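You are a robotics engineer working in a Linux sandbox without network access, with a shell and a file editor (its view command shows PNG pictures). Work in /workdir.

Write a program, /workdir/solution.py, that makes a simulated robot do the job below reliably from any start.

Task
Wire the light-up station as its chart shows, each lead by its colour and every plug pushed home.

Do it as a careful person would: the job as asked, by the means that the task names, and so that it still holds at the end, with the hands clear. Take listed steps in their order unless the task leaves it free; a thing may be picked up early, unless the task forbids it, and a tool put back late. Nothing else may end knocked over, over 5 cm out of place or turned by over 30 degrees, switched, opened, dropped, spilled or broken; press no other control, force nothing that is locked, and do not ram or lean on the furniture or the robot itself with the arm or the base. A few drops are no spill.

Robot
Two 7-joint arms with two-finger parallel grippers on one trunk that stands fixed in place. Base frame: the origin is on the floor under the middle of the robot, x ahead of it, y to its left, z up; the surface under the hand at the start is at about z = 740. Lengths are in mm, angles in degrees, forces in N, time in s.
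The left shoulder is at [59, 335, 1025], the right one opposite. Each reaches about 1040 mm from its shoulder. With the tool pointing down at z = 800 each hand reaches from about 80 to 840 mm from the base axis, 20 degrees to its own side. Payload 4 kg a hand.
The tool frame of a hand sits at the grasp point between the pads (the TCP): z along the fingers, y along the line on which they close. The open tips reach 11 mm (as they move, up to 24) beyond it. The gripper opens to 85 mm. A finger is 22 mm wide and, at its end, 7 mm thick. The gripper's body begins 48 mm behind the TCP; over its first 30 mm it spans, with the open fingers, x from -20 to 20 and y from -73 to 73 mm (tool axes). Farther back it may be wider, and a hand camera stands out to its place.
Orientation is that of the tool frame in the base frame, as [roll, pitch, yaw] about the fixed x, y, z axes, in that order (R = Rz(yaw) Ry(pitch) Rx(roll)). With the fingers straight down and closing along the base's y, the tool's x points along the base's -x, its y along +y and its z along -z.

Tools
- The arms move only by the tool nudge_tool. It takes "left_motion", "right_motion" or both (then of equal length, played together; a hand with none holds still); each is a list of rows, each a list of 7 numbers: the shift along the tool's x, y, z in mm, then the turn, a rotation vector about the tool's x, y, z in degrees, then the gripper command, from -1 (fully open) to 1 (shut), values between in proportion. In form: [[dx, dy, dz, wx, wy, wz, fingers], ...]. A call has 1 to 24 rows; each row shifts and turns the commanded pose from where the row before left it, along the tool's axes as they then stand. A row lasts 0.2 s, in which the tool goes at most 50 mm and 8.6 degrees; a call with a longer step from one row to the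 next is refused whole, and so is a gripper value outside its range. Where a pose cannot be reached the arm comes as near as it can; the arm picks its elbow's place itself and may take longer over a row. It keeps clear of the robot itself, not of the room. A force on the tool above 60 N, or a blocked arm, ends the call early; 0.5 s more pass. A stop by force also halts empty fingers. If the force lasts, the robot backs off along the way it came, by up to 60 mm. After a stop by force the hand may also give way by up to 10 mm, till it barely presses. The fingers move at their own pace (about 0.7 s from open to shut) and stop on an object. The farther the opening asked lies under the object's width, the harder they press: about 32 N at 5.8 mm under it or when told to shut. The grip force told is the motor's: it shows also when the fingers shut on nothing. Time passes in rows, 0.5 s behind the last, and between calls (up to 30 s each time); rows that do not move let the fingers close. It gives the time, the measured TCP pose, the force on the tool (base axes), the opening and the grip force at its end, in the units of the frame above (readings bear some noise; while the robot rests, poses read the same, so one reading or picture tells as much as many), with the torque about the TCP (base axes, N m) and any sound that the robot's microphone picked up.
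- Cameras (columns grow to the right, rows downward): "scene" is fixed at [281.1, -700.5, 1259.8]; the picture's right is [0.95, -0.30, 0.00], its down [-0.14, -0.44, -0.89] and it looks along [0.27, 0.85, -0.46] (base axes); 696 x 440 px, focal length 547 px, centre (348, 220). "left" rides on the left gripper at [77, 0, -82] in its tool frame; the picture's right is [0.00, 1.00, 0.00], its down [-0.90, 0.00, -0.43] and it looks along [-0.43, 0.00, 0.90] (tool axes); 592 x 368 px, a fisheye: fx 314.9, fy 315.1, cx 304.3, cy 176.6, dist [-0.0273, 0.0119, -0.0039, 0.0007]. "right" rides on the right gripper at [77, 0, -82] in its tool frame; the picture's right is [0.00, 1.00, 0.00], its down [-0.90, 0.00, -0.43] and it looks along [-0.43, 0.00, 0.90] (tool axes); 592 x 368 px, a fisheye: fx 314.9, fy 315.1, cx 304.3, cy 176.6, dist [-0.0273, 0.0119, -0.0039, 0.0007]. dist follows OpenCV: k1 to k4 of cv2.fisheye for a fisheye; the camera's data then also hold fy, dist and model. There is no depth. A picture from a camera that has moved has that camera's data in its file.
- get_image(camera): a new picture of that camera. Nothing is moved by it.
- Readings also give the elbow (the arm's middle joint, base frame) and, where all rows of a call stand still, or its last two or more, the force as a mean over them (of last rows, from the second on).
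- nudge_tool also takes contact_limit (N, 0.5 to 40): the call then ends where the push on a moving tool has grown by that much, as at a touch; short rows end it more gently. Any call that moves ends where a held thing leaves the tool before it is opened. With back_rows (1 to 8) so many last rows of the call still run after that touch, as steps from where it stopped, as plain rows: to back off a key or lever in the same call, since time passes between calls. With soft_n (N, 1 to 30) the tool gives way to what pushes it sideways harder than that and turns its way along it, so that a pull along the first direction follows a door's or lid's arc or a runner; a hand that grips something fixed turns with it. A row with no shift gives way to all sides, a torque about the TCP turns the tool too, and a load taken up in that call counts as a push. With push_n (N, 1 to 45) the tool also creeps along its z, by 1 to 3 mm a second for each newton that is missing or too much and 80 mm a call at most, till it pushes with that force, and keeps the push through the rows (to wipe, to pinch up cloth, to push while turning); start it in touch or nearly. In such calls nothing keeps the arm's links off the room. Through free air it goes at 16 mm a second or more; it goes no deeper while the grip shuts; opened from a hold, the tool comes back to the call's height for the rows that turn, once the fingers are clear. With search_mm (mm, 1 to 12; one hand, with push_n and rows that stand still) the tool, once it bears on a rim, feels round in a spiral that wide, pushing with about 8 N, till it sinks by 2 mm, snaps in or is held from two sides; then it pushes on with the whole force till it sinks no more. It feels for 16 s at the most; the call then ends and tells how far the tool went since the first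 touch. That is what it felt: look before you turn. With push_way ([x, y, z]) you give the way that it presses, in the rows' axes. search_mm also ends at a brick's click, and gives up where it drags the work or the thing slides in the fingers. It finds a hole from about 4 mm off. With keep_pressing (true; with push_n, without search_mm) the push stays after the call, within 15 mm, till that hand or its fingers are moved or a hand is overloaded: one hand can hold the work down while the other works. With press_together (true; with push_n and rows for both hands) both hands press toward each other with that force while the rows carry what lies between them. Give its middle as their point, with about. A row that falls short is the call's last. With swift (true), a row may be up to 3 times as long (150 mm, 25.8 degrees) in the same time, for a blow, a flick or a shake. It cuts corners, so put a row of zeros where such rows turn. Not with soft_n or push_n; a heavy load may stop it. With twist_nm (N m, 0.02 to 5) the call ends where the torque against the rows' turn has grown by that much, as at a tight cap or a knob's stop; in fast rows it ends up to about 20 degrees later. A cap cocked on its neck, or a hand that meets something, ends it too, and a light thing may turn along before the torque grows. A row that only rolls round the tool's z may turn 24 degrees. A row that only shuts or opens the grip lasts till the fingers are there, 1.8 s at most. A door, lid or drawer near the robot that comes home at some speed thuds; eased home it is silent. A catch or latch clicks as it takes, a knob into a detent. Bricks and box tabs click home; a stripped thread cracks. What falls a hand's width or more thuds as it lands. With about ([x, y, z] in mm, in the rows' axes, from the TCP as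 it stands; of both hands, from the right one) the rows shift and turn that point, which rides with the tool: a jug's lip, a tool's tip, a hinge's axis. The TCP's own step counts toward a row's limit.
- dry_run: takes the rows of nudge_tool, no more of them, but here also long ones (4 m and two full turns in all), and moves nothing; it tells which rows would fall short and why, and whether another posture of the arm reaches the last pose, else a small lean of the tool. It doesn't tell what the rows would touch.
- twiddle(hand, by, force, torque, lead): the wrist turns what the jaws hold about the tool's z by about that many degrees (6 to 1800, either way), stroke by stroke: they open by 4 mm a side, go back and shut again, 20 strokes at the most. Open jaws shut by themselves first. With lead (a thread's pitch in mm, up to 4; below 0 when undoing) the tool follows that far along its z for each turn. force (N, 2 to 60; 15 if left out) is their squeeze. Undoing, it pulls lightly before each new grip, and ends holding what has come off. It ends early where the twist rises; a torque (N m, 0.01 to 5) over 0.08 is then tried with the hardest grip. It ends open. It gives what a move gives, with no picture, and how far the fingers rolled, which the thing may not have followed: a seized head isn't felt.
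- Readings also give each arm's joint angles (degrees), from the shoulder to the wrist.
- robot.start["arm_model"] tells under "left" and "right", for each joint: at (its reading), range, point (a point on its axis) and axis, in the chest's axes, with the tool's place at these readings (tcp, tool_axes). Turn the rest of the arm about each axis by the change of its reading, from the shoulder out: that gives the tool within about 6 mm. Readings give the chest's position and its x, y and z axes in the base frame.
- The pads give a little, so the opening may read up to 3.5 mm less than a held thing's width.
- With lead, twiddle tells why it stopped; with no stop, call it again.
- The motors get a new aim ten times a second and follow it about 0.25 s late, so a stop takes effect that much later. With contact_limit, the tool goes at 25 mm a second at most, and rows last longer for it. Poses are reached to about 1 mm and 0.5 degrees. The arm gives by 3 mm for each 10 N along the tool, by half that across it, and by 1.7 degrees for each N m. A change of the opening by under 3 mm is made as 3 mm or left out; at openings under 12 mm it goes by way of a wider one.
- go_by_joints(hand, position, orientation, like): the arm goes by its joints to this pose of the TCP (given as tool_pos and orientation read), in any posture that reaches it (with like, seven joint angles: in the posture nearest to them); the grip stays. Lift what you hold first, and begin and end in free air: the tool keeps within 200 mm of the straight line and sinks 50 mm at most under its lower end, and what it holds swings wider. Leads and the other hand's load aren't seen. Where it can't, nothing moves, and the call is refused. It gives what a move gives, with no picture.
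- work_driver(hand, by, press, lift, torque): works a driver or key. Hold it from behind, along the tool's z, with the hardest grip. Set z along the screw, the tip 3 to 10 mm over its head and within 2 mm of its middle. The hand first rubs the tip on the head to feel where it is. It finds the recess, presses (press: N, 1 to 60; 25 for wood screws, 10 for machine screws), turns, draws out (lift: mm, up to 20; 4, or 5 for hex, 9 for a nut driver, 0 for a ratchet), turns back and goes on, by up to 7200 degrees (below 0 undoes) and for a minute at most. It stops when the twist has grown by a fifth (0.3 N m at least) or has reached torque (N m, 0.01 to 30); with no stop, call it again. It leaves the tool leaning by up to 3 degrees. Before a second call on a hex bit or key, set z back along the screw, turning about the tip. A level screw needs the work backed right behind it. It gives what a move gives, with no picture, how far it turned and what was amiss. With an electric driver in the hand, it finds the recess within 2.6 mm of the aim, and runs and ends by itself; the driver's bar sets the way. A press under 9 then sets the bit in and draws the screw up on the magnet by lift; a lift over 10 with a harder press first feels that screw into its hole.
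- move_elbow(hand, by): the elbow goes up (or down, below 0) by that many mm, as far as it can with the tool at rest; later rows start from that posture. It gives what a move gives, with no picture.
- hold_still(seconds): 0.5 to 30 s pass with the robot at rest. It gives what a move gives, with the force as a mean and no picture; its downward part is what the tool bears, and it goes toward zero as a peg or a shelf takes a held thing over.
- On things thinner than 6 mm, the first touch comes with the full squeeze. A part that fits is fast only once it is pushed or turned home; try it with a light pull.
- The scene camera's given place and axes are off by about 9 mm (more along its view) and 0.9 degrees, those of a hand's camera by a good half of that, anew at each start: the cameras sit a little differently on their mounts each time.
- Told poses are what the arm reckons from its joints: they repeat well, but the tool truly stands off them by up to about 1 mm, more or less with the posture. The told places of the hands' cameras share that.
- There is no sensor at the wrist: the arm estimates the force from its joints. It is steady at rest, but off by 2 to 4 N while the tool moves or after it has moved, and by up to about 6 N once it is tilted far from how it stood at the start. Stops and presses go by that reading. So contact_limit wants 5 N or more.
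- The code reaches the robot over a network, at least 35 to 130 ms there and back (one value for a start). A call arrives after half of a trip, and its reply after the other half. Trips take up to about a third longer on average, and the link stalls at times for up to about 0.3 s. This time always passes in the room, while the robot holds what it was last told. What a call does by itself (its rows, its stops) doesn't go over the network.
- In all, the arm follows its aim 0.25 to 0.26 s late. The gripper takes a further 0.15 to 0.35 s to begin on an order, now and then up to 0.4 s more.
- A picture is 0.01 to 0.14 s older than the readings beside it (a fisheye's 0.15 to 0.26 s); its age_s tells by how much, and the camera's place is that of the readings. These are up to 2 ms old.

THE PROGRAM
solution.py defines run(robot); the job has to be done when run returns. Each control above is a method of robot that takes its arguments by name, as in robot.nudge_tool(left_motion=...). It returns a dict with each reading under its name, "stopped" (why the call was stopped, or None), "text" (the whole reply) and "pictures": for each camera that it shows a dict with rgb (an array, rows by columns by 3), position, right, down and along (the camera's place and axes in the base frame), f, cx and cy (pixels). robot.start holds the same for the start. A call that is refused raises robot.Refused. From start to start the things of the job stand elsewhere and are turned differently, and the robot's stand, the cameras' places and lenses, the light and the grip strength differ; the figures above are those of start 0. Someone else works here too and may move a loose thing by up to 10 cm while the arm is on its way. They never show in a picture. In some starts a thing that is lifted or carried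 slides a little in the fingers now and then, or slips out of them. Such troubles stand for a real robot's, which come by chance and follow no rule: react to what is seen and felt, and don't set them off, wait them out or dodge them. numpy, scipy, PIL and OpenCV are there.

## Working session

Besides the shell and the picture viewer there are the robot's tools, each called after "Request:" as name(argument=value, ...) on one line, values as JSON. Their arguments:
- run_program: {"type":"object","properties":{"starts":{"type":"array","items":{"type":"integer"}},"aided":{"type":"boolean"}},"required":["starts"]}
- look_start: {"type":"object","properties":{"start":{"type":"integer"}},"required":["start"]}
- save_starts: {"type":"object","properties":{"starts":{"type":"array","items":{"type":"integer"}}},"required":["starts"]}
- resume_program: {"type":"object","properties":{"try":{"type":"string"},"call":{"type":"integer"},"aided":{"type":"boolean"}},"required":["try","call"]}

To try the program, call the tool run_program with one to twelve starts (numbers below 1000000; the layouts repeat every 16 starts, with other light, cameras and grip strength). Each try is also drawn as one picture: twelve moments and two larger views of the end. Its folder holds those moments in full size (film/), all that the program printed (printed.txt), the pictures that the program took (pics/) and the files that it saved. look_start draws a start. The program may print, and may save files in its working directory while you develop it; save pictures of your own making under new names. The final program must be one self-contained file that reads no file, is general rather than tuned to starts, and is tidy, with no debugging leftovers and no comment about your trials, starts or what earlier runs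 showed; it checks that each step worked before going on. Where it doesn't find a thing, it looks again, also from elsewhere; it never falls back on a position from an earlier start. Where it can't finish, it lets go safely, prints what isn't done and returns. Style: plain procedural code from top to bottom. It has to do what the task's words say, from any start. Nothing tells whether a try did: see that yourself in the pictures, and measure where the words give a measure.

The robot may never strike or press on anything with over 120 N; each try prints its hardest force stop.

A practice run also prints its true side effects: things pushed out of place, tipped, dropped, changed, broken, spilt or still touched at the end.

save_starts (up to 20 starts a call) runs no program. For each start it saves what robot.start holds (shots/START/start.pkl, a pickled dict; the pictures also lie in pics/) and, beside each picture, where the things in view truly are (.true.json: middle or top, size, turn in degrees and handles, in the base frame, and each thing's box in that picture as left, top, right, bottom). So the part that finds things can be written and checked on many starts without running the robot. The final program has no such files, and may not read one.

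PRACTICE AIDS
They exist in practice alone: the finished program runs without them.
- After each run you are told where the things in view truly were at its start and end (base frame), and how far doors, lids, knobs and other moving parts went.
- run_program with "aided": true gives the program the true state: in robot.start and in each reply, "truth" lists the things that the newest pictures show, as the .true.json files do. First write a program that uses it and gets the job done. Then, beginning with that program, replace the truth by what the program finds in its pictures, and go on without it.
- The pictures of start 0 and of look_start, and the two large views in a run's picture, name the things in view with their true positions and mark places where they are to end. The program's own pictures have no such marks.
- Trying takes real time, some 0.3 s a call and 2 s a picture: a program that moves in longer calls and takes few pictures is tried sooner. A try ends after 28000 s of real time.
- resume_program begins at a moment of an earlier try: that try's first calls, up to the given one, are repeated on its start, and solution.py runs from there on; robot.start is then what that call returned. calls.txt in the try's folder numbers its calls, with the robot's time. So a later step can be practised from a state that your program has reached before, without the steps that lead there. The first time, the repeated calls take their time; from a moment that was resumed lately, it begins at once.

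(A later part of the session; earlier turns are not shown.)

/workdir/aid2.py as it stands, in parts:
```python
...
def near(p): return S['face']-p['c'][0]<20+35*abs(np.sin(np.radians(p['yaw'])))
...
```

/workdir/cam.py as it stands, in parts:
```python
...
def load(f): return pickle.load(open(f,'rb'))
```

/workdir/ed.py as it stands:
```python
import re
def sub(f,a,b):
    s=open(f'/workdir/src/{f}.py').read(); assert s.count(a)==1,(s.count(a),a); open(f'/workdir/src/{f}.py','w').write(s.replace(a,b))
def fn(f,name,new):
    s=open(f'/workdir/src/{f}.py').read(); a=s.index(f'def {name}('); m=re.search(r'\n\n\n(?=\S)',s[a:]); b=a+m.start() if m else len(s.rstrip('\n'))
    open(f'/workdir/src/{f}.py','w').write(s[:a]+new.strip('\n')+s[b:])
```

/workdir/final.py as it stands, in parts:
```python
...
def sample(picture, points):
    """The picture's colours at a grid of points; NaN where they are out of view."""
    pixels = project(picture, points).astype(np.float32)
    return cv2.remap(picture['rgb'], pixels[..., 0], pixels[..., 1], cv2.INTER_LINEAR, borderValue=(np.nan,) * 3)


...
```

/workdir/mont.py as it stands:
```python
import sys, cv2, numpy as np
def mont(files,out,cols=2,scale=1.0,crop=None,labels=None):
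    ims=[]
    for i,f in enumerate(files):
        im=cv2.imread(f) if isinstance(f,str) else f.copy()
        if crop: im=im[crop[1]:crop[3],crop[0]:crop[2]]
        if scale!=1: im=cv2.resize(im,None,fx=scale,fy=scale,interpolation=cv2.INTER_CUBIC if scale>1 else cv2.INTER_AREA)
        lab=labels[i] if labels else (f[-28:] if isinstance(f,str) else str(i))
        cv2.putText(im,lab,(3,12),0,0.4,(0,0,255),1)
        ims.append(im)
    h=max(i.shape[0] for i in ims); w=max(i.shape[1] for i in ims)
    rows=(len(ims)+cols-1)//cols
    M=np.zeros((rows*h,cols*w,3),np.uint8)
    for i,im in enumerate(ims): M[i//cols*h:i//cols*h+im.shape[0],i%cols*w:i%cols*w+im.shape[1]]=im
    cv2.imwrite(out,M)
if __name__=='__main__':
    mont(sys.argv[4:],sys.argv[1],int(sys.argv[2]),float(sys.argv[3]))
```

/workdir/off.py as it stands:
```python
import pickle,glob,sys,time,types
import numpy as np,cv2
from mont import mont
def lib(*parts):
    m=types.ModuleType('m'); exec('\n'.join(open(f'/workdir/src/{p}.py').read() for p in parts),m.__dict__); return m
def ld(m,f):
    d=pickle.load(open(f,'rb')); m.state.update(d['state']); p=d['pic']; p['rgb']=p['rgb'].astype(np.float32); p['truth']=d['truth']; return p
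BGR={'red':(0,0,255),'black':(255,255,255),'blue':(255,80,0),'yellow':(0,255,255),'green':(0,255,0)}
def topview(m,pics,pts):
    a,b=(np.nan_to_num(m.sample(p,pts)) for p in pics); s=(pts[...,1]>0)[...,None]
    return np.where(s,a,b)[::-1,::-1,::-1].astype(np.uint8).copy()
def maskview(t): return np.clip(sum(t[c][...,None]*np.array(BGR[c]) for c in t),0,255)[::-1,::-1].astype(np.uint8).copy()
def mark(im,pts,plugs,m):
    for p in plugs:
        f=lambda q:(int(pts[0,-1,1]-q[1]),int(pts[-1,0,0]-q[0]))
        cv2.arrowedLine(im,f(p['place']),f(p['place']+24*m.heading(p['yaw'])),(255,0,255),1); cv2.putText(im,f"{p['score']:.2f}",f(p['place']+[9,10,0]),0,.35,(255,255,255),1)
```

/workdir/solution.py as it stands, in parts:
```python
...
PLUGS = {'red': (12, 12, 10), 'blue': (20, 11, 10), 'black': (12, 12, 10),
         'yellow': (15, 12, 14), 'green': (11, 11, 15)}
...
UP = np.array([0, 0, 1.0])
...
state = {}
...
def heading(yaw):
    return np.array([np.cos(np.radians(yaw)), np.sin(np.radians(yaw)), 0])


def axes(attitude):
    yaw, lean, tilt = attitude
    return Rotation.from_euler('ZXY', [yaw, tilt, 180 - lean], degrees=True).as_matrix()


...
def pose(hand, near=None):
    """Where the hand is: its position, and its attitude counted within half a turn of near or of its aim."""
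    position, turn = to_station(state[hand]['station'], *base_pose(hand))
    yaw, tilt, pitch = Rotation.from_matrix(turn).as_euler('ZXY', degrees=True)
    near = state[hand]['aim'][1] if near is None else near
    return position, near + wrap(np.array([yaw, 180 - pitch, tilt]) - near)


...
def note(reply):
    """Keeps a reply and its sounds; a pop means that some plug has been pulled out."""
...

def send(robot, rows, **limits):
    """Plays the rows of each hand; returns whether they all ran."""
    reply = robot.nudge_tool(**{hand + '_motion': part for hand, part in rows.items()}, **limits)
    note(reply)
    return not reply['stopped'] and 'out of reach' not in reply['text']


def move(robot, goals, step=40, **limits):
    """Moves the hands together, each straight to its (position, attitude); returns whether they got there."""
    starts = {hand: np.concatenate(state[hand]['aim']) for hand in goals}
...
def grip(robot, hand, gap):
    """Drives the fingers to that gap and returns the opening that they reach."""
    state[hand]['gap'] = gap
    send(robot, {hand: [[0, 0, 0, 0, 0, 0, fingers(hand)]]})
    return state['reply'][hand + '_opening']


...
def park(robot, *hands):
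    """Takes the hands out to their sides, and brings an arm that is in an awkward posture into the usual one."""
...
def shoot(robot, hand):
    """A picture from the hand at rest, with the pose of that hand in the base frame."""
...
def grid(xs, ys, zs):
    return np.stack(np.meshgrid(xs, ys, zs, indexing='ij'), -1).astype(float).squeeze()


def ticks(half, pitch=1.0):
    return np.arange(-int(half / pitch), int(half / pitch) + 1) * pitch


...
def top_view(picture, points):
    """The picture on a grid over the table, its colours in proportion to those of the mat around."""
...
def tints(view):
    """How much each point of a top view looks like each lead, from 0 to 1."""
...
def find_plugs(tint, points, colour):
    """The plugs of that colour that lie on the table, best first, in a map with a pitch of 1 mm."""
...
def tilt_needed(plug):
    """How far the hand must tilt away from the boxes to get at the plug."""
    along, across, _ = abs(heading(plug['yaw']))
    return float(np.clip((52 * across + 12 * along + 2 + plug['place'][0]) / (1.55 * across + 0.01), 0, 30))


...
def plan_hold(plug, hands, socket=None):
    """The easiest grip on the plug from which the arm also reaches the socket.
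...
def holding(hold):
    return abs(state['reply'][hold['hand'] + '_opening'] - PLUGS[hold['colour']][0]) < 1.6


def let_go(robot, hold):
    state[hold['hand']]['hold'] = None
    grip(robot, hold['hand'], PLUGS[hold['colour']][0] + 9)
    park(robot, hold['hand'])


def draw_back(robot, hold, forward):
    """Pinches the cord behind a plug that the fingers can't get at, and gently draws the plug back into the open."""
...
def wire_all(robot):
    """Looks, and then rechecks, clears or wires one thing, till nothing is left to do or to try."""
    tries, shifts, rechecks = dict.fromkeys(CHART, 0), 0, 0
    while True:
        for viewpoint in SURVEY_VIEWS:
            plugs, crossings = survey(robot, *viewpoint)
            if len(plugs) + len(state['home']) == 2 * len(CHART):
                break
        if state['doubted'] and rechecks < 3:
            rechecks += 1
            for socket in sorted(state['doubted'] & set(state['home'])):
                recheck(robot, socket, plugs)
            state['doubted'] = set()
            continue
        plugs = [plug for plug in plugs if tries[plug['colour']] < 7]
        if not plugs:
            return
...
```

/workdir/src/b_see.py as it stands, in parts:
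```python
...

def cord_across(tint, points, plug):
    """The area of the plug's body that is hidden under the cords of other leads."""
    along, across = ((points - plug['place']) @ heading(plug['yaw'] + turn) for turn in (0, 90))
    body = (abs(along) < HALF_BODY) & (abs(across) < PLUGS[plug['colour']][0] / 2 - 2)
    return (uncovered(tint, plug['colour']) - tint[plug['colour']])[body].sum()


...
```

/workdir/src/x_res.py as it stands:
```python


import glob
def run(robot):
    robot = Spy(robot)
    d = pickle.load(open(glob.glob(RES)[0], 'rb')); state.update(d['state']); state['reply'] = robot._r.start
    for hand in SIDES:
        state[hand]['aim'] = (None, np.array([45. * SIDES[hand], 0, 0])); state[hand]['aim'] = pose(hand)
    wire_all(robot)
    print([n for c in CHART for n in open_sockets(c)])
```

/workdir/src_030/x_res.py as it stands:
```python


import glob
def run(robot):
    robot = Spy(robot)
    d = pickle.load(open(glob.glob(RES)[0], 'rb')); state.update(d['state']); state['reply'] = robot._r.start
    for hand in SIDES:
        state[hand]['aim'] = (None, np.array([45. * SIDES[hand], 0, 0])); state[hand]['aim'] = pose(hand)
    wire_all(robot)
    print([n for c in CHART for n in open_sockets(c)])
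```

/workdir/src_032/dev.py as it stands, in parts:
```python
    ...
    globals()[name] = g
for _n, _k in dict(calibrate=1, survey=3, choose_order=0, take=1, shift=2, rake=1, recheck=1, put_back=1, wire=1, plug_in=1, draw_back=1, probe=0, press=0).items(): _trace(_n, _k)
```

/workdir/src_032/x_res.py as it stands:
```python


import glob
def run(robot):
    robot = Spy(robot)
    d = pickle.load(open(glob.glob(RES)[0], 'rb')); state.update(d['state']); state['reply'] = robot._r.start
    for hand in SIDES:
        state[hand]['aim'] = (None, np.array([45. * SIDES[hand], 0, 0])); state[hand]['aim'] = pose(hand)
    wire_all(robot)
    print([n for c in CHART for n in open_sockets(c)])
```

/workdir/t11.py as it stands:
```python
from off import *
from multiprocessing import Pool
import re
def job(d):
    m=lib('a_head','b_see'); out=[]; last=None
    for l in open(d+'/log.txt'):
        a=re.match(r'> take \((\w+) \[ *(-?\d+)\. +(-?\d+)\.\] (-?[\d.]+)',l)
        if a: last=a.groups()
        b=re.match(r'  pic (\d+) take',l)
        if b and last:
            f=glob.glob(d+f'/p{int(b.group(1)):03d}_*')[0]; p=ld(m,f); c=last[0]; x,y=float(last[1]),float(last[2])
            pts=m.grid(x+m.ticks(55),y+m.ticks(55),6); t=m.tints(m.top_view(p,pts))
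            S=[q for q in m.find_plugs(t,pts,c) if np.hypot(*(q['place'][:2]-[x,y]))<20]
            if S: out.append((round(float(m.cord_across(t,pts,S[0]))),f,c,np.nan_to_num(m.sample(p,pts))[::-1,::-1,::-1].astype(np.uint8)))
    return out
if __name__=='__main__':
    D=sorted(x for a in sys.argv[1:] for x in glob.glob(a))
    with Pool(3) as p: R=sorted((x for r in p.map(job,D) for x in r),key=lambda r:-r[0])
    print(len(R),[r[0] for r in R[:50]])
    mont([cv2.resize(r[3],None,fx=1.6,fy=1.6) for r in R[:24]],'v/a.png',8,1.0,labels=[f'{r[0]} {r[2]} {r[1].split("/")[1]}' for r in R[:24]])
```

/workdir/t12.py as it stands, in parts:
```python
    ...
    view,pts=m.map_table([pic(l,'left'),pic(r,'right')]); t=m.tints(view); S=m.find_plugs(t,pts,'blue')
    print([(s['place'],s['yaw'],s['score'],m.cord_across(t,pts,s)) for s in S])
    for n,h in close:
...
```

View /workdir/v/a.png

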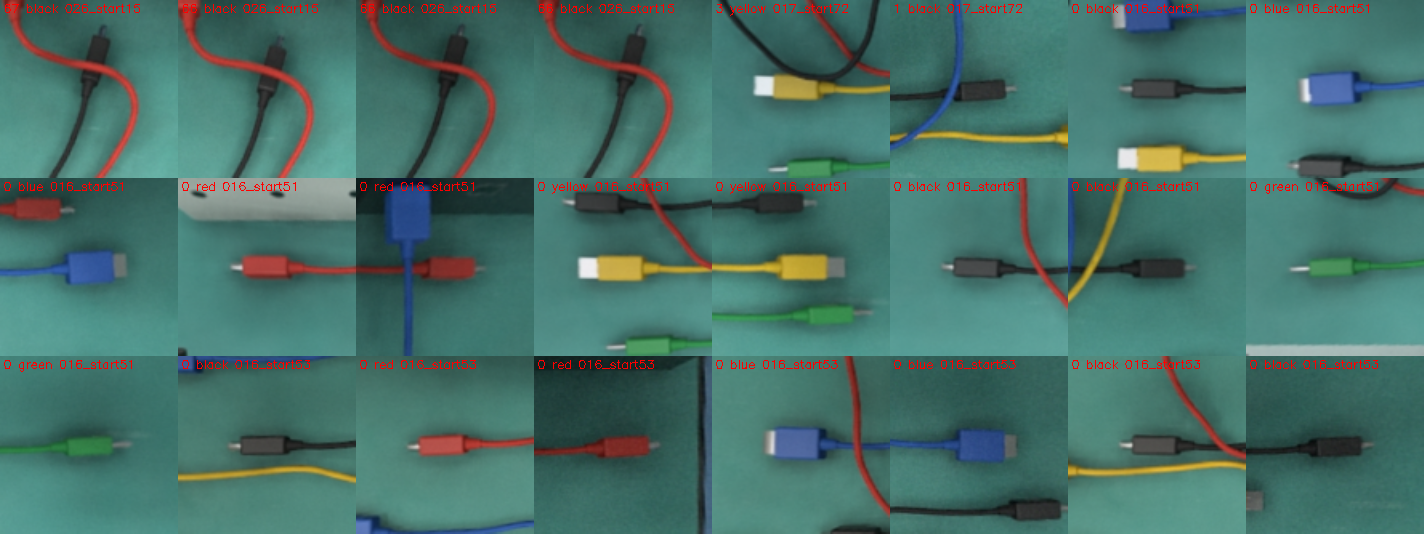

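```bash
cd /workdir && cat runs/0[123]*/log.txt | grep -E '^  [0-9]+ ' | sed -E 's/^  [0-9]+ ([a-z_]+) .*J\[[^]]*\] ?/\1: /' | sed -E 's/[0-9.]+/N/g' | cut -c1-110 | sort | uniq -c | sort -rn | grep -v ': *$' | head -50
```

```text
    118 press:  heard: snap
     62 probe: stopped in row N (right hand): the force on the tool changed by as mu
     52 probe: stopped in row N (left hand): the force on the tool changed by as muc heard: snap
     51 probe: stopped in row N (left hand): the force on the tool changed by as muc
     39 probe:  heard: snap
     34   N press l [-N -N  N] [-N -N  N] F[-N   N   N] oN 
     31 probe: stopped in row N (right hand): the force on the tool changed by as mu heard: snap
     17   N park l [-N  N  N] [N  N -N] F[ N -N -N] oN 
     16   N press l [-N N  N] [-N -N  N] F[-N   N   N] oN 
     14   N press l [-N -N  N] [-N -N  N] F[-N  -N   N] oN 
     13 recheck: stopped in row N (right hand): the force on the tool changed by as muc
     13   N take l [-N  N   N] [N  N -N] F[N N N] oN 
     13   N park r [-N -N  N] [-N   N   N] F[ N  N -N] oN 
     12   N probe r [-N  N  N] [-N  N  N] F[-N  N  N] oN  right hand out of reach, approached as far as the arm can: r
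     11 recheck: stopped in row N (left hand): the force on the tool changed by as much
     11   N take r [-N -N   N] [-N   N  -N] F[ N -N  N] oN 
     11   N run l [-N -N  N] [-N  N  N] F[-N   N   N] oN 
     11   N park l [-N  N  N] [N  N -N] F[ N -N  N] oN 
     10   N take r [-N -N   N] [-N   N  -N] F[-N  N  N] oN 
     10   N probe r [-N  N  N] [-N   N   N] F[N N N] oN  right hand out of reach, approached as far as the arm can: ro
     10   N press r [ -N -N   N] [ N -N -N] F[-N  -N   N] oN 
     10   N park r [-N -N  N] [-N   N   N] F[ N -N  N] oN 
      9   N press l [-N -N  N] [-N  N  N] F[-N   N   N] oN 
      9   N park r [-N -N  N] [-N   N   N] F[N N N] oN 
      9   N park r [-N -N  N] [-N   N   N] F[-N -N  N] oN 
      8 wire:  heard: pop
      8 probe: stopped in row N (right hand): the force on the tool changed by as muc
      8 carry:  heard: thud
      8   N take l [-N  N   N] [N  N -N] F[-N -N  N] oN 
      8   N park r [-N -N  N] [-N   N   N] F[-N  N -N] oN 
      8   N park r [-N -N  N] [-N   N   N] F[ N -N -N] oN 
      8   N park l [-N  N  N] [N -N -N] F[ N -N -N] oN 
      8   N park l [-N  N  N] [N  N -N] F[-N  N  N] oN 
      7   N take r [-N -N   N] [-N  -N   N] F[ N -N  N] oN 
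      7   N take l [-N  N   N] [N  N  N] F[N N N] oN 
      7   N take l [-N  N   N] [N  N  N] F[-N  N  N] oN 
      7   N take l [-N  N   N] [N  N  N] F[ N  N -N] oN 
      7   N push_home r [ -N -N   N] [ N -N -N] F[-N  -N   N] oN  heard: snap
      7   N push_home l [-N N  N] [-N -N  N] F[-N   N   N] oN  heard: snap
      7   N push_home l [-N  N  N] [-N -N  N] F[-N   N   N] oN  heard: snap
      7   N press r [-N  N  N] [ N  N -N] F[-N  -N   N] oN 
      7   N press l [-N -N  N] [ N -N  N] F[-N   N   N] oN 
      7   N park r [-N -N  N] [-N   N   N] F[-N -N -N] oN 
      7   N park r [-N -N  N] [-N   N   N] F[-N  N  N] oN 
      6   N take r [-N -N  N] [-N   N  -N] F[-N -N  N] oN 
      6   N take r [-N -N   N] [-N   N   N] F[ N -N  N] oN 
      6   N take r [-N -N   N] [-N   N   -N] F[N N N] oN 
      6   N take l [-N N  N] [N  N -N] F[-N  N  N] oN 
      6   N take l [-N  N   N] [N  N  N] F[ N -N  N] oN 
      6   N take l [-N  N   N] [N  N  N ] F[-N  N  N] oN 
```

```bash
cd /workdir && cat runs/0[123]*/log.txt | grep -E 'stopped' | sed -E 's/^  [0-9]+ ([a-z_]+) .*(stopped.*)/\1: \2/' | sed -E 's/[0-9.]+/N/g; s/\((left|right) hand\)//' | cut -c1-70 | sort | uniq -c | sort -rn | head -40; grep -h -i -E 'stopp' runs/034_start160012/*.txt | head; ls runs/034_start160012
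```

```text
    108 probe: stopped in row N : the force on the tool changed by as muc
     94 probe: stopped in row N : the force on the tool changed by as mu
     72 probe: stopped in row N : the force on the tool changed by as muc hear
     61 push_home: stopped in row N : the force on the tool changed by as muc
     52 push_home: stopped in row N : the force on the tool changed by as muc 
     51 push_home: stopped in row N : the force on the tool changed by as mu
     48 probe: stopped in row N : the force on the tool changed by as mu heard
     36 push_home: stopped in row N : the force on the tool changed by as mu h
     15 run: stopped in row N : the force on the tool changed by as much
     13 recheck: stopped in row N : the force on the tool changed by as muc
     13 push_home: stopped in row N : the force on the tool changed by as much
     13 press: stopped in row N : the force on the tool changed by as much
     12 probe: stopped in row N : the force on the tool changed by as much
     11 recheck: stopped in row N : the force on the tool changed by as much
      9 take: stopped in row N : the force on the tool changed by as mu
      8 plug_in: stopped in row N : the force on the tool changed by as mu
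      7 take: stopped in row N : the force on the tool changed by as muc
      3 take: stopped in row N : the force on the tool changed by as much
      2 press: stopped in row N : the force on the tool changed by as muc
      2 press: stopped in row N : the arm was blocked; the commanded pos
      2 carry: stopped in row N : the held thing left the tool; the comman
      2 carry: stopped in row N : the held thing left the tool; the comma
      2 carry: stopped in row N : the arm was blocked (hand on something o
      1 wire: stopped in row N : the force on the tool changed by as much
      1 take: stopped in row N : the force on the tool passed its limit a
      1 take: stopped in row N : the arm was blocked (hand on something o
      1 run: stopped in row N : the force on the tool changed by as much heard
      1 rake: stopped in row N : the force on the tool changed by as much
      1 press: stopped in row N : the held thing left the tool; the comma
      1 press: stopped in row N : the force on the tool changed by as muc hear
      1 press: stopped in row N : the arm was blocked; the commanded pose righ
      1 press: stopped in row N : the arm was blocked; the commanded pose
      1 plug_in: stopped in row N : the force on the tool changed by as muc
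      1 let_go: stopped in row N : the held thing left the tool; the comman
      1 lay_down: stopped in row N : the force on the tool changed by as much
      1 draw_back: stopped in row N : the force on the tool changed by as mu
      1 carry: stopped in row N : the arm was blocked (hand on something 
calls.txt
film
film.png
pics
printed.txt
solution.py
```

```bash
cd /workdir && python3 - <<'E'
from ed import *
fn('c_do','take','''
def straddle(robot, hold, plug, covered):
    """Brings the open fingers down on both sides of the plug; returns whether they got there.

    Where a cord lies across the plug, they come down ahead of it and slide back, to push the cord out of the grip.
    """
    hand, position, attitude = hold['hand'], hold['position'], hold['attitude']
    ahead = 28 * covered * heading(plug['yaw'])
    if tilt_needed(dict(plug, place=plug['place'] + ahead)) > tilt_needed(plug):
        return False
    state[hand]['gap'] = PLUGS[plug['colour']][0] + 8
    move(robot, {hand: (position + ahead + 50 * UP, attitude)})
    move(robot, {hand: (position + ahead, attitude)}, step=4, contact_limit=9)
    if covered:
        move(robot, {hand: (position, attitude)}, step=3, contact_limit=9)
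    return abs(pose(hand)[0] - position).max() < 4


def take(robot, plug, hands, socket=None):
    """Looks at the plug from close by and grips it; returns the hold, or None."""
    hold, colour = plan_hold(plug, hands, socket), plug['colour']
    if not hold:
        return None
    hand = hold['hand']
    state[hand]['gap'] = 50
    move(robot, {hand: (hold['position'] - 110 * axes(hold['attitude'])[:, 2], hold['attitude'])})
    points = grid(plug['place'][0] + ticks(55), plug['place'][1] + ticks(55), 6)
    tint = tints(top_view(shoot(robot, hand), points))
    seen = [near for near in find_plugs(tint, points, colour)
            if np.linalg.norm(near['place'] - plug['place']) < 20 and abs(near['yaw'] - plug['yaw']) < 30]
    if not seen:
        park(robot, hand)
        return None
    plug = seen[0]
    hold = plan_hold(plug, [hand], socket) or hold
    if straddle(robot, hold, plug, hidden_area(tint, points, plug) > 8):
        grip(robot, hand, 0)
        if holding(hold):
            state[hand]['hold'] = hold
            return hold
    draw_back(robot, hold, heading(plug['yaw']))
    let_go(robot, hold)
    return None
''')
sub('b_see','def cord_across(','def hidden_area(')
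sub('b_see','''"""The area of the plug's body that is hidden under the cords of other leads."""''','''"""How many square mm of the plug's body lie under the cords of other leads."""''')
fn('a_head','send','''
def send(robot, rows, **limits):
    """Plays the rows of each hand; returns whether they all ran.  A stop in free air may have loosened any plug."""
    reply = robot.nudge_tool(**{hand + '_motion': part for hand, part in rows.items()}, **limits)
    note(reply)
    if reply['stopped'] and not limits:
        state['doubted'] |= set(state['home'])
    return not reply['stopped'] and 'out of reach' not in reply['text']
''')
sub('c_do','rechecks < 3','rechecks < 6')
sub('dev','draw_back=1,','draw_back=1, straddle=3,')
E
sed -i 's/cord_across/hidden_area/g' t11.py t12.py
sh mk.sh; echo "RES='/workdir/runs/035_start160012/p034*'" >> solution.py; cat src/x_res.py >> solution.py; python3 -c "import solution"; python3 - <<'E'
import pickle
d=pickle.load(open('/workdir/runs/035_start160012/p034_survey_left.pkl','rb'))['state']
print(d['left']['hold'],d['right']['hold'],d['doubted'],d['left']['gap'])
E
sed -n '196,246p' runs/034_start160012/calls.txt | tr '\n' ';'
```

```text
None None set() 85
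196 290.7 s hold_still;197 290.8 s get_image;198 291.8 s nudge_tool;199 294.9 s nudge_tool;200 296.8 s nudge_tool;201 298.9 s nudge_tool;202 299.9 s hold_still;203 299.9 s get_image;204 301.0 s nudge_tool;205 304.1 s nudge_tool;206 305.3 s nudge_tool;207 306.2 s nudge_tool;208 306.8 s nudge_tool;209 308.6 s nudge_tool;210 309.9 s nudge_tool;211 310.9 s nudge_tool;212 313.2 s nudge_tool;213 314.0 s nudge_tool;214 314.7 s nudge_tool;215 315.5 s nudge_tool;216 316.5 s nudge_tool;217 318.2 s nudge_tool;218 319.4 s nudge_tool;219 320.6 s nudge_tool;220 322.5 s nudge_tool;221 324.4 s nudge_tool;222 325.5 s hold_still;223 325.5 s get_image;224 326.6 s hold_still;225 326.7 s get_image;226 328.7 s nudge_tool;227 330.7 s nudge_tool;228 331.7 s hold_still;229 331.8 s get_image;230 333.3 s nudge_tool;231 336.5 s nudge_tool;232 337.8 s nudge_tool;233 338.6 s nudge_tool;234 340.4 s nudge_tool;235 341.1 s nudge_tool;236 342.9 s nudge_tool;237 344.1 s nudge_tool;238 345.2 s nudge_tool;239 346.9 s nudge_tool;240 348.9 s nudge_tool;241 349.9 s hold_still;242 350.0 s get_image;243 351.0 s hold_still;244 351.1 s get_image;245 353.1 s nudge_tool;246 355.6 s nudge_tool;
```

Request:
resume_program(try="034_start160012", call=220)

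```text
start 160012: the program ran to its end; ended at 537 s after 144 calls; force stops 0; side effects: none; picture: runs/036_start160012/film.png
truly, at the start (base frame, mm): red lead middle [635.0, -16.0, 742.0]; red plug middle [637.0, 185.0, 746.0], turned -1.0 degrees; red plug middle [632.0, -217.0, 746.0], turned 179.0 degrees; blue lead middle [537.0, 44.0, 742.0]; blue plug middle [525.0, 245.0, 745.0], turned 3.0 degrees; blue plug middle [547.0, -157.0, 745.0], turned -177.0 degrees; black lead middle [620.0, 52.0, 742.0]; black plug middle [628.0, 253.0, 746.0], turned -3.0 degrees; black plug middle [610.0, -149.0, 746.0], turned 178.0 degrees; yellow lead middle [456.0, 23.0, 742.0]; yellow plug middle [454.0, 226.0, 746.0], turned 0.0 degrees; yellow plug middle [456.0, -180.0, 746.0], turned -180.0 degrees; green lead middle [489.0, -46.0, 742.0]; green plug middle [486.0, 158.0, 745.0], turned 1.0 degrees; green plug middle [491.0, -249.0, 745.0], turned -179.0 degrees; brass guide plate middle [500.0, -445.0, 744.0], turned -86.0 degrees
truly, at the end (base frame, mm): red lead middle [541.0, 120.0, 762.0]; red plug middle [646.0, 175.0, 776.0], turned -102.0 degrees; red plug middle [646.0, 66.0, 776.0], turned -23.0 degrees; blue lead middle [540.0, -98.0, 758.0]; blue plug middle [646.0, -66.0, 776.0], turned -90.0 degrees; blue plug middle [646.0, -130.0, 776.0], turned -90.0 degrees; black lead middle [540.0, 163.0, 759.0]; black plug middle [646.0, 217.0, 776.0], turned -90.0 degrees; black plug middle [646.0, 110.0, 776.0], turned -90.0 degrees; yellow lead middle [543.0, -97.0, 760.0]; yellow plug middle [648.0, -22.0, 776.0], turned -90.0 degrees; yellow plug middle [648.0, -172.0, 776.0], turned -90.0 degrees; green lead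 middle [567.0, -117.0, 767.0]; green plug middle [648.0, 22.0, 776.0], turned -90.0 degrees; green plug middle [649.0, -256.0, 776.0], turned -90.0 degrees; brass guide plate middle [500.0, -445.0, 744.0], turned -86.0 degrees
[]
```

Request:
resume_program(try="034_start160012", call=239)

```text
start 160012: the program ran to its end; ended at 538 s after 124 calls; force stops 0; side effects: none; picture: runs/037_start160012/film.png
truly, at the start (base frame, mm): red lead middle [635.0, -16.0, 742.0]; red plug middle [637.0, 185.0, 746.0], turned -1.0 degrees; red plug middle [632.0, -217.0, 746.0], turned 179.0 degrees; blue lead middle [537.0, 44.0, 742.0]; blue plug middle [525.0, 245.0, 745.0], turned 3.0 degrees; blue plug middle [547.0, -157.0, 745.0], turned -177.0 degrees; black lead middle [620.0, 52.0, 742.0]; black plug middle [628.0, 253.0, 746.0], turned -3.0 degrees; black plug middle [610.0, -149.0, 746.0], turned 178.0 degrees; yellow lead middle [456.0, 23.0, 742.0]; yellow plug middle [454.0, 226.0, 746.0], turned 0.0 degrees; yellow plug middle [456.0, -180.0, 746.0], turned -180.0 degrees; green lead middle [489.0, -46.0, 742.0]; green plug middle [486.0, 158.0, 745.0], turned 1.0 degrees; green plug middle [491.0, -249.0, 745.0], turned -179.0 degrees; brass guide plate middle [500.0, -445.0, 744.0], turned -86.0 degrees
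truly, at the end (base frame, mm): red lead middle [541.0, 120.0, 762.0]; red plug middle [646.0, 175.0, 776.0], turned -103.0 degrees; red plug middle [646.0, 66.0, 776.0], turned -22.0 degrees; blue lead middle [540.0, -98.0, 758.0]; blue plug middle [646.0, -66.0, 776.0], turned -90.0 degrees; blue plug middle [646.0, -130.0, 776.0], turned -90.0 degrees; black lead middle [543.0, 168.0, 757.0]; black plug middle [646.0, 217.0, 775.0], turned -90.0 degrees; black plug middle [646.0, 110.0, 776.0], turned -90.0 degrees; yellow lead middle [543.0, -97.0, 760.0]; yellow plug middle [648.0, -22.0, 776.0], turned -90.0 degrees; yellow plug middle [648.0, -172.0, 776.0], turned -90.0 degrees; green lead middle [567.0, -117.0, 767.0]; green plug middle [648.0, 22.0, 776.0], turned -90.0 degrees; green plug middle [648.0, -256.0, 776.0], turned -90.0 degrees; brass guide plate middle [500.0, -445.0, 744.0], turned -86.0 degrees
[]
```

View /workdir/runs/036_start160012/film.png

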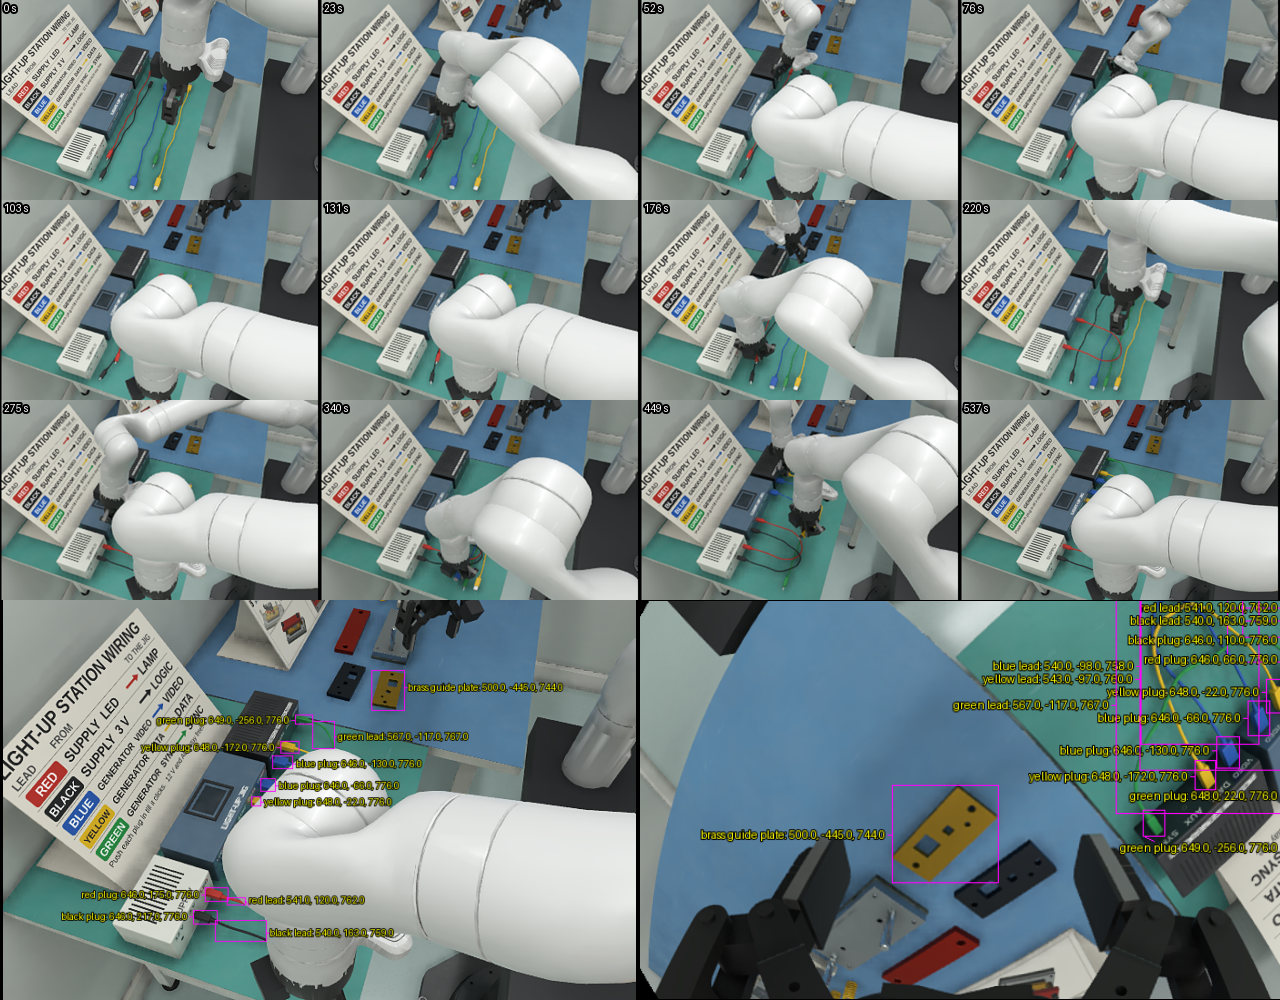

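```bash
cd /workdir && for r in 036 037; do echo == $r; grep -E '^[<>] (take|straddle|shift|wire|recheck|draw_back|plug_in|put_back)|pop|thud|stopped' runs/${r}_start160012/log.txt | grep -v probe | cut -c1-200 | head -32; done; grep -B1 -A6 -m1 '> straddle' runs/036_start160012/log.txt | cut -c1-220
```

```text
== 036
> shift (blue [-141.  219.] 76.0 0.94) [-130.   245.     5.5]
> take (blue [-141.  219.] 76.0 0.94)
> straddle <l blue None [76.  0. -0.]> (blue [-141.  220.] 76.0 0.96) True
< straddle True
< take <l blue None [76.  0. -0.]>
< shift None
> wire blue
> take (blue [-130.  246.] 76.0 0.95)
> straddle <l blue jig VIDEO [76. 10. -0.]> (blue [-130.  246.] 76.0 0.95) False
< straddle True
< take <l blue jig VIDEO [76. 10. -0.]>
> take (blue [-246. -139.] -104.0 0.97)
> straddle <r blue generator VIDEO [-104.    0.    0.]> (blue [-245. -139.] -104.0 0.97) False
< straddle True
< take <r blue generator VIDEO [-104.    0.    0.]>
> plug_in <r blue generator VIDEO [-104.    0.    0.]>
< plug_in True
> plug_in <l blue jig VIDEO [76. 10. -0.]>
< plug_in True
< wire None
> wire yellow
> take (yellow [-205.  223.] 88.0 0.96)
> straddle <l yellow jig DATA [88.  0. -0.]> (yellow [-205.  224.] 88.0 0.97) False
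< straddle True
< take <l yellow jig DATA [88.  0. -0.]>
> take (yellow [-204. -178.] -88.0 0.96)
> straddle <r yellow generator DATA [-88.   0.   0.]> (yellow [-204. -179.] -88.0 0.96) False
< straddle True
< take <r yellow generator DATA [-88.   0.   0.]>
> plug_in <r yellow generator DATA [-88.   0.   0.]>
< plug_in True
> plug_in <l yellow jig DATA [88.  0. -0.]>
== 037
> wire blue
> take (blue [-139.  249.] 76.0 0.92)
> straddle <l blue jig VIDEO [76. 10. -0.]> (blue [-139.  248.] 76.0 0.95) True
< straddle True
< take <l blue jig VIDEO [76. 10. -0.]>
> take (blue [-246. -139.] -104.0 0.97)
> straddle <r blue generator VIDEO [-104.    0.    0.]> (blue [-245. -139.] -104.0 0.97) False
< straddle True
< take <r blue generator VIDEO [-104.    0.    0.]>
> plug_in <r blue generator VIDEO [-104.    0.    0.]>
< plug_in True
> plug_in <l blue jig VIDEO [76. 10. -0.]>
< plug_in True
< wire None
> wire yellow
> take (yellow [-204.  224.] 88.0 0.96)
> straddle <l yellow jig DATA [88.  0. -0.]> (yellow [-205.  224.] 88.0 0.97) False
< straddle True
< take <l yellow jig DATA [88.  0. -0.]>
> take (yellow [-204. -178.] -88.0 0.95)
> straddle <r yellow generator DATA [-88.   0.   0.]> (yellow [-203. -178.] -88.0 0.96) False
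< straddle True
< take <r yellow generator DATA [-88.   0.   0.]>
> plug_in <r yellow generator DATA [-88.   0.   0.]>
< plug_in True
> plug_in <l yellow jig DATA [88.  0. -0.]>
< plug_in True
< wire None
> wire green
> take (green [-170.  236.] 92.0 0.91)
> straddle <l green jig SYNC [92.  0. -0.]> (green [-170.  236.] 92.0 0.97) False
< straddle True
  pic 3 take left
> straddle <l blue None [76.  0. -0.]> (blue [-141.  220.] 76.0 0.96) True
  335 straddle l [-135.1  244.2   77.4] [76.1 -0.1 -0.1] F[-0.6 -0.3  1. ] o28.4 J[-6, 41, -25, 99, 22, 46, 74] 
  338 straddle l [-134.8  243.8   28.1] [76.1 -0.1  0. ] F[-1.5 -2.1  2.8] o28.4 J[-4, 46, -22, 100, 25, 39, 72] 
  340 straddle l [-141.3  216.7   28.9] [76.  0.  0.] F[-0.8  0.6  4.2] o28.4 J[0, 46, -22, 100, 25, 39, 69] 
< straddle True
  342 take l [-141.3  216.    29.1] [76.  0.  0.] F[-0.5 -0.2  4.8] o20.0 J[0, 46, -22, 100, 25, 39, 69] 
< take <l blue None [76.  0. -0.]>
```

```bash
cd /workdir && cat > t13.py <<'E'
from off import *
m=lib('a_head','b_see')
ims=[]
for d in sys.argv[1:]:
    f=sorted(glob.glob(f'runs/{d}/p*_survey_left.pkl'))[-1]; p=ld(m,f)
    P=m.grid(np.arange(-70,15,.25),np.arange(-40,240,.25),36)
    ims.append(np.nan_to_num(m.sample(p,P))[::-1,::-1,::-1].astype(np.uint8).copy())
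mont(ims,'v/a.png',1,1.0)
E
python3 t13.py 036_start160012 035_start160012
```

```text
(no output)
```

View /workdir/v/a.png

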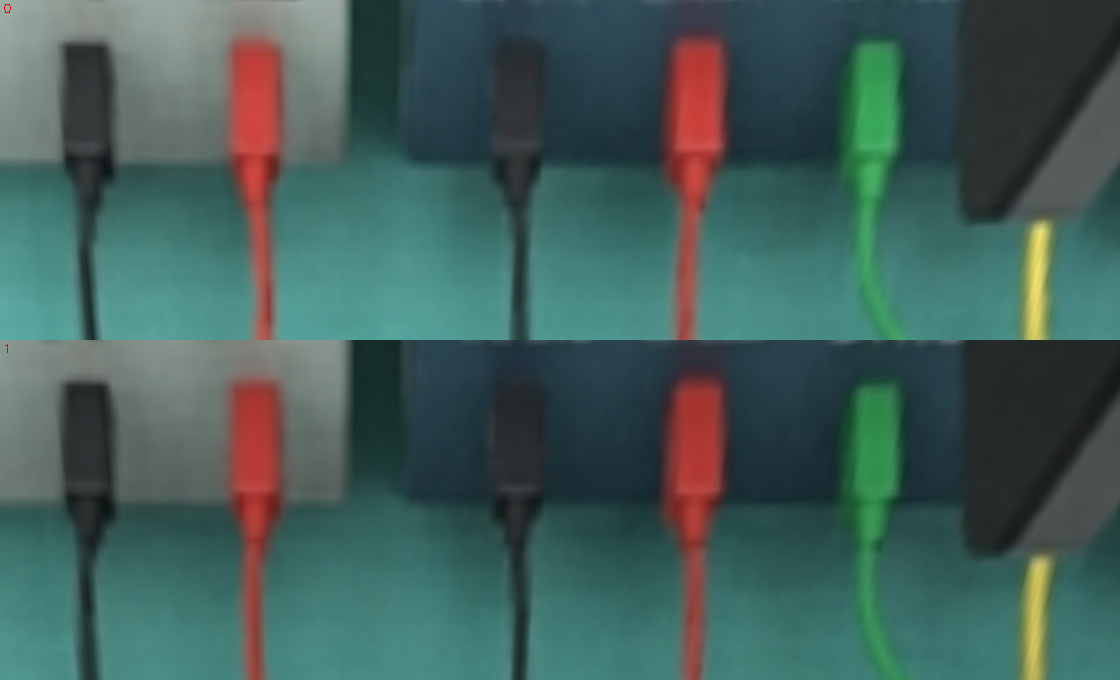

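```bash
cd /workdir && cat src/x_drop.py src/x_sock.py; cp -r src src_036; sh mk.sh; cat src/x_drop.py >> solution.py; python3 -c "import solution"; cat br.py
```

```text
_carry = carry
def carry(robot, goals, step=25):
    if 'rng' not in DEV:
        DEV['rng'] = np.random.default_rng(int(np.asarray(robot._r.start['pictures']['scene']['rgb']).sum())); DEV['c'] = 0
        DEV['at'] = set(DEV['rng'].choice(34, 3, replace=False).tolist())
    DEV['c'] += 1
    live = [g for g in goals if holding(g[0])]
    if DEV['c'] - 1 in DEV['at'] and live:
        part = DEV['rng'].uniform(0.2, 1)
        mid = [(h, state[h['hand']]['aim'][0] + part * (np.array(p) - state[h['hand']]['aim'][0]), state[h['hand']]['aim'][1] + part * (np.array(a) - state[h['hand']]['aim'][1])) for h, p, a in live]
        _carry(robot, mid, step)
        h = live[DEV['rng'].integers(len(live))][0]
        LOG('! DROP', h['hand'][0], h['colour'], h['socket'], np.round(pose(h['hand'])[0]).astype(int))
        grip(robot, h['hand'], 34); robot.hold_still(seconds=0.5); grip(robot, h['hand'], 0)
    _carry(robot, goals, step)


def RNG(robot):
    if 'rng' not in DEV:
        DEV['rng'] = np.random.default_rng(int(np.asarray(robot._r.start['pictures']['scene']['rgb']).sum()))
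        DEV['at'] = set(DEV['rng'].choice(12, 4, replace=False).tolist()); DEV['c'] = 0
    return DEV['rng']
_probe = probe
def probe(robot, hold, y, z):
    RNG(robot); DEV['c'] += 1
    if DEV['c'] - 1 in DEV['at']:
        LOG('! DROP at socket', hold['socket'])
        grip(robot, hold['hand'], 34); robot.hold_still(seconds=0.5); grip(robot, hold['hand'], 0)
    return _probe(robot, hold, y, z)
"""brief of logs"""
import sys,re,glob
for d in sorted(x for a in sys.argv[1:] for x in glob.glob(a)):
    out=[]; n=0; np_=0
    for l in open(d+'/log.txt'):
        l=l.strip()
        if l.startswith('= station'): out.append('['+' '.join(l.split('[')[1].split(']')[0].split())+']')
        elif l.startswith('< survey'):
            x=re.findall(r'\[(\w+) (\w+)\]',l); out.append(f"s{n}:{l.count('(')}"+''.join(f' {a}>{b}' for a,b in x)); n+=1
        elif l.startswith('> wire'): out.append(l.split()[2].upper())
        elif l.startswith('> shift'): out.append('shift'+re.sub(r'\.\d*','',' '.join(l[7:].split())))
        elif l.startswith('> rake'): out.append('rake'+re.sub(r'\.\d*','',' '.join(l[6:].split())))
        elif l.startswith('> ') and l.split()[1] in('recheck','put_back','draw_back'): out.append(l.split()[1])
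        elif l=='< take None': out.append('TAKE-FAIL')
        elif l=='< push_home False': out.append('x')
        elif l=='< push_home True': out.append('+')
        elif l.startswith('< probe'):
            k=0
            if float(l.split()[2])<=3: out.append('x%.1f'%float(l.split()[2]))
        elif ' press ' in l and 'F[' in l: np_+=1
        elif l.startswith('< press'): out.append(('+' if 'True' in l else 'X')+(str(np_-1) if np_>2 else '')); np_=0
        elif l=='< plug_in False': out.append('PLUG-FAIL')
        elif l.startswith('! joints'): out.append('J')
        elif l.startswith('! '): out.append(l)
        for k,v in (('pop','POP'),('thud','THUD'),('left the tool','LEFT'),('blocked','BLOCKED'),('passed its limit','60N'),('out of reach','REACH')):
            if k in l and not out[-1].startswith('<'+v): out.append(f'<{v} {l.split()[0]} {l.split()[1]}>')
    print(d.split('/')[-1],' '.join(out)[:2200])
```

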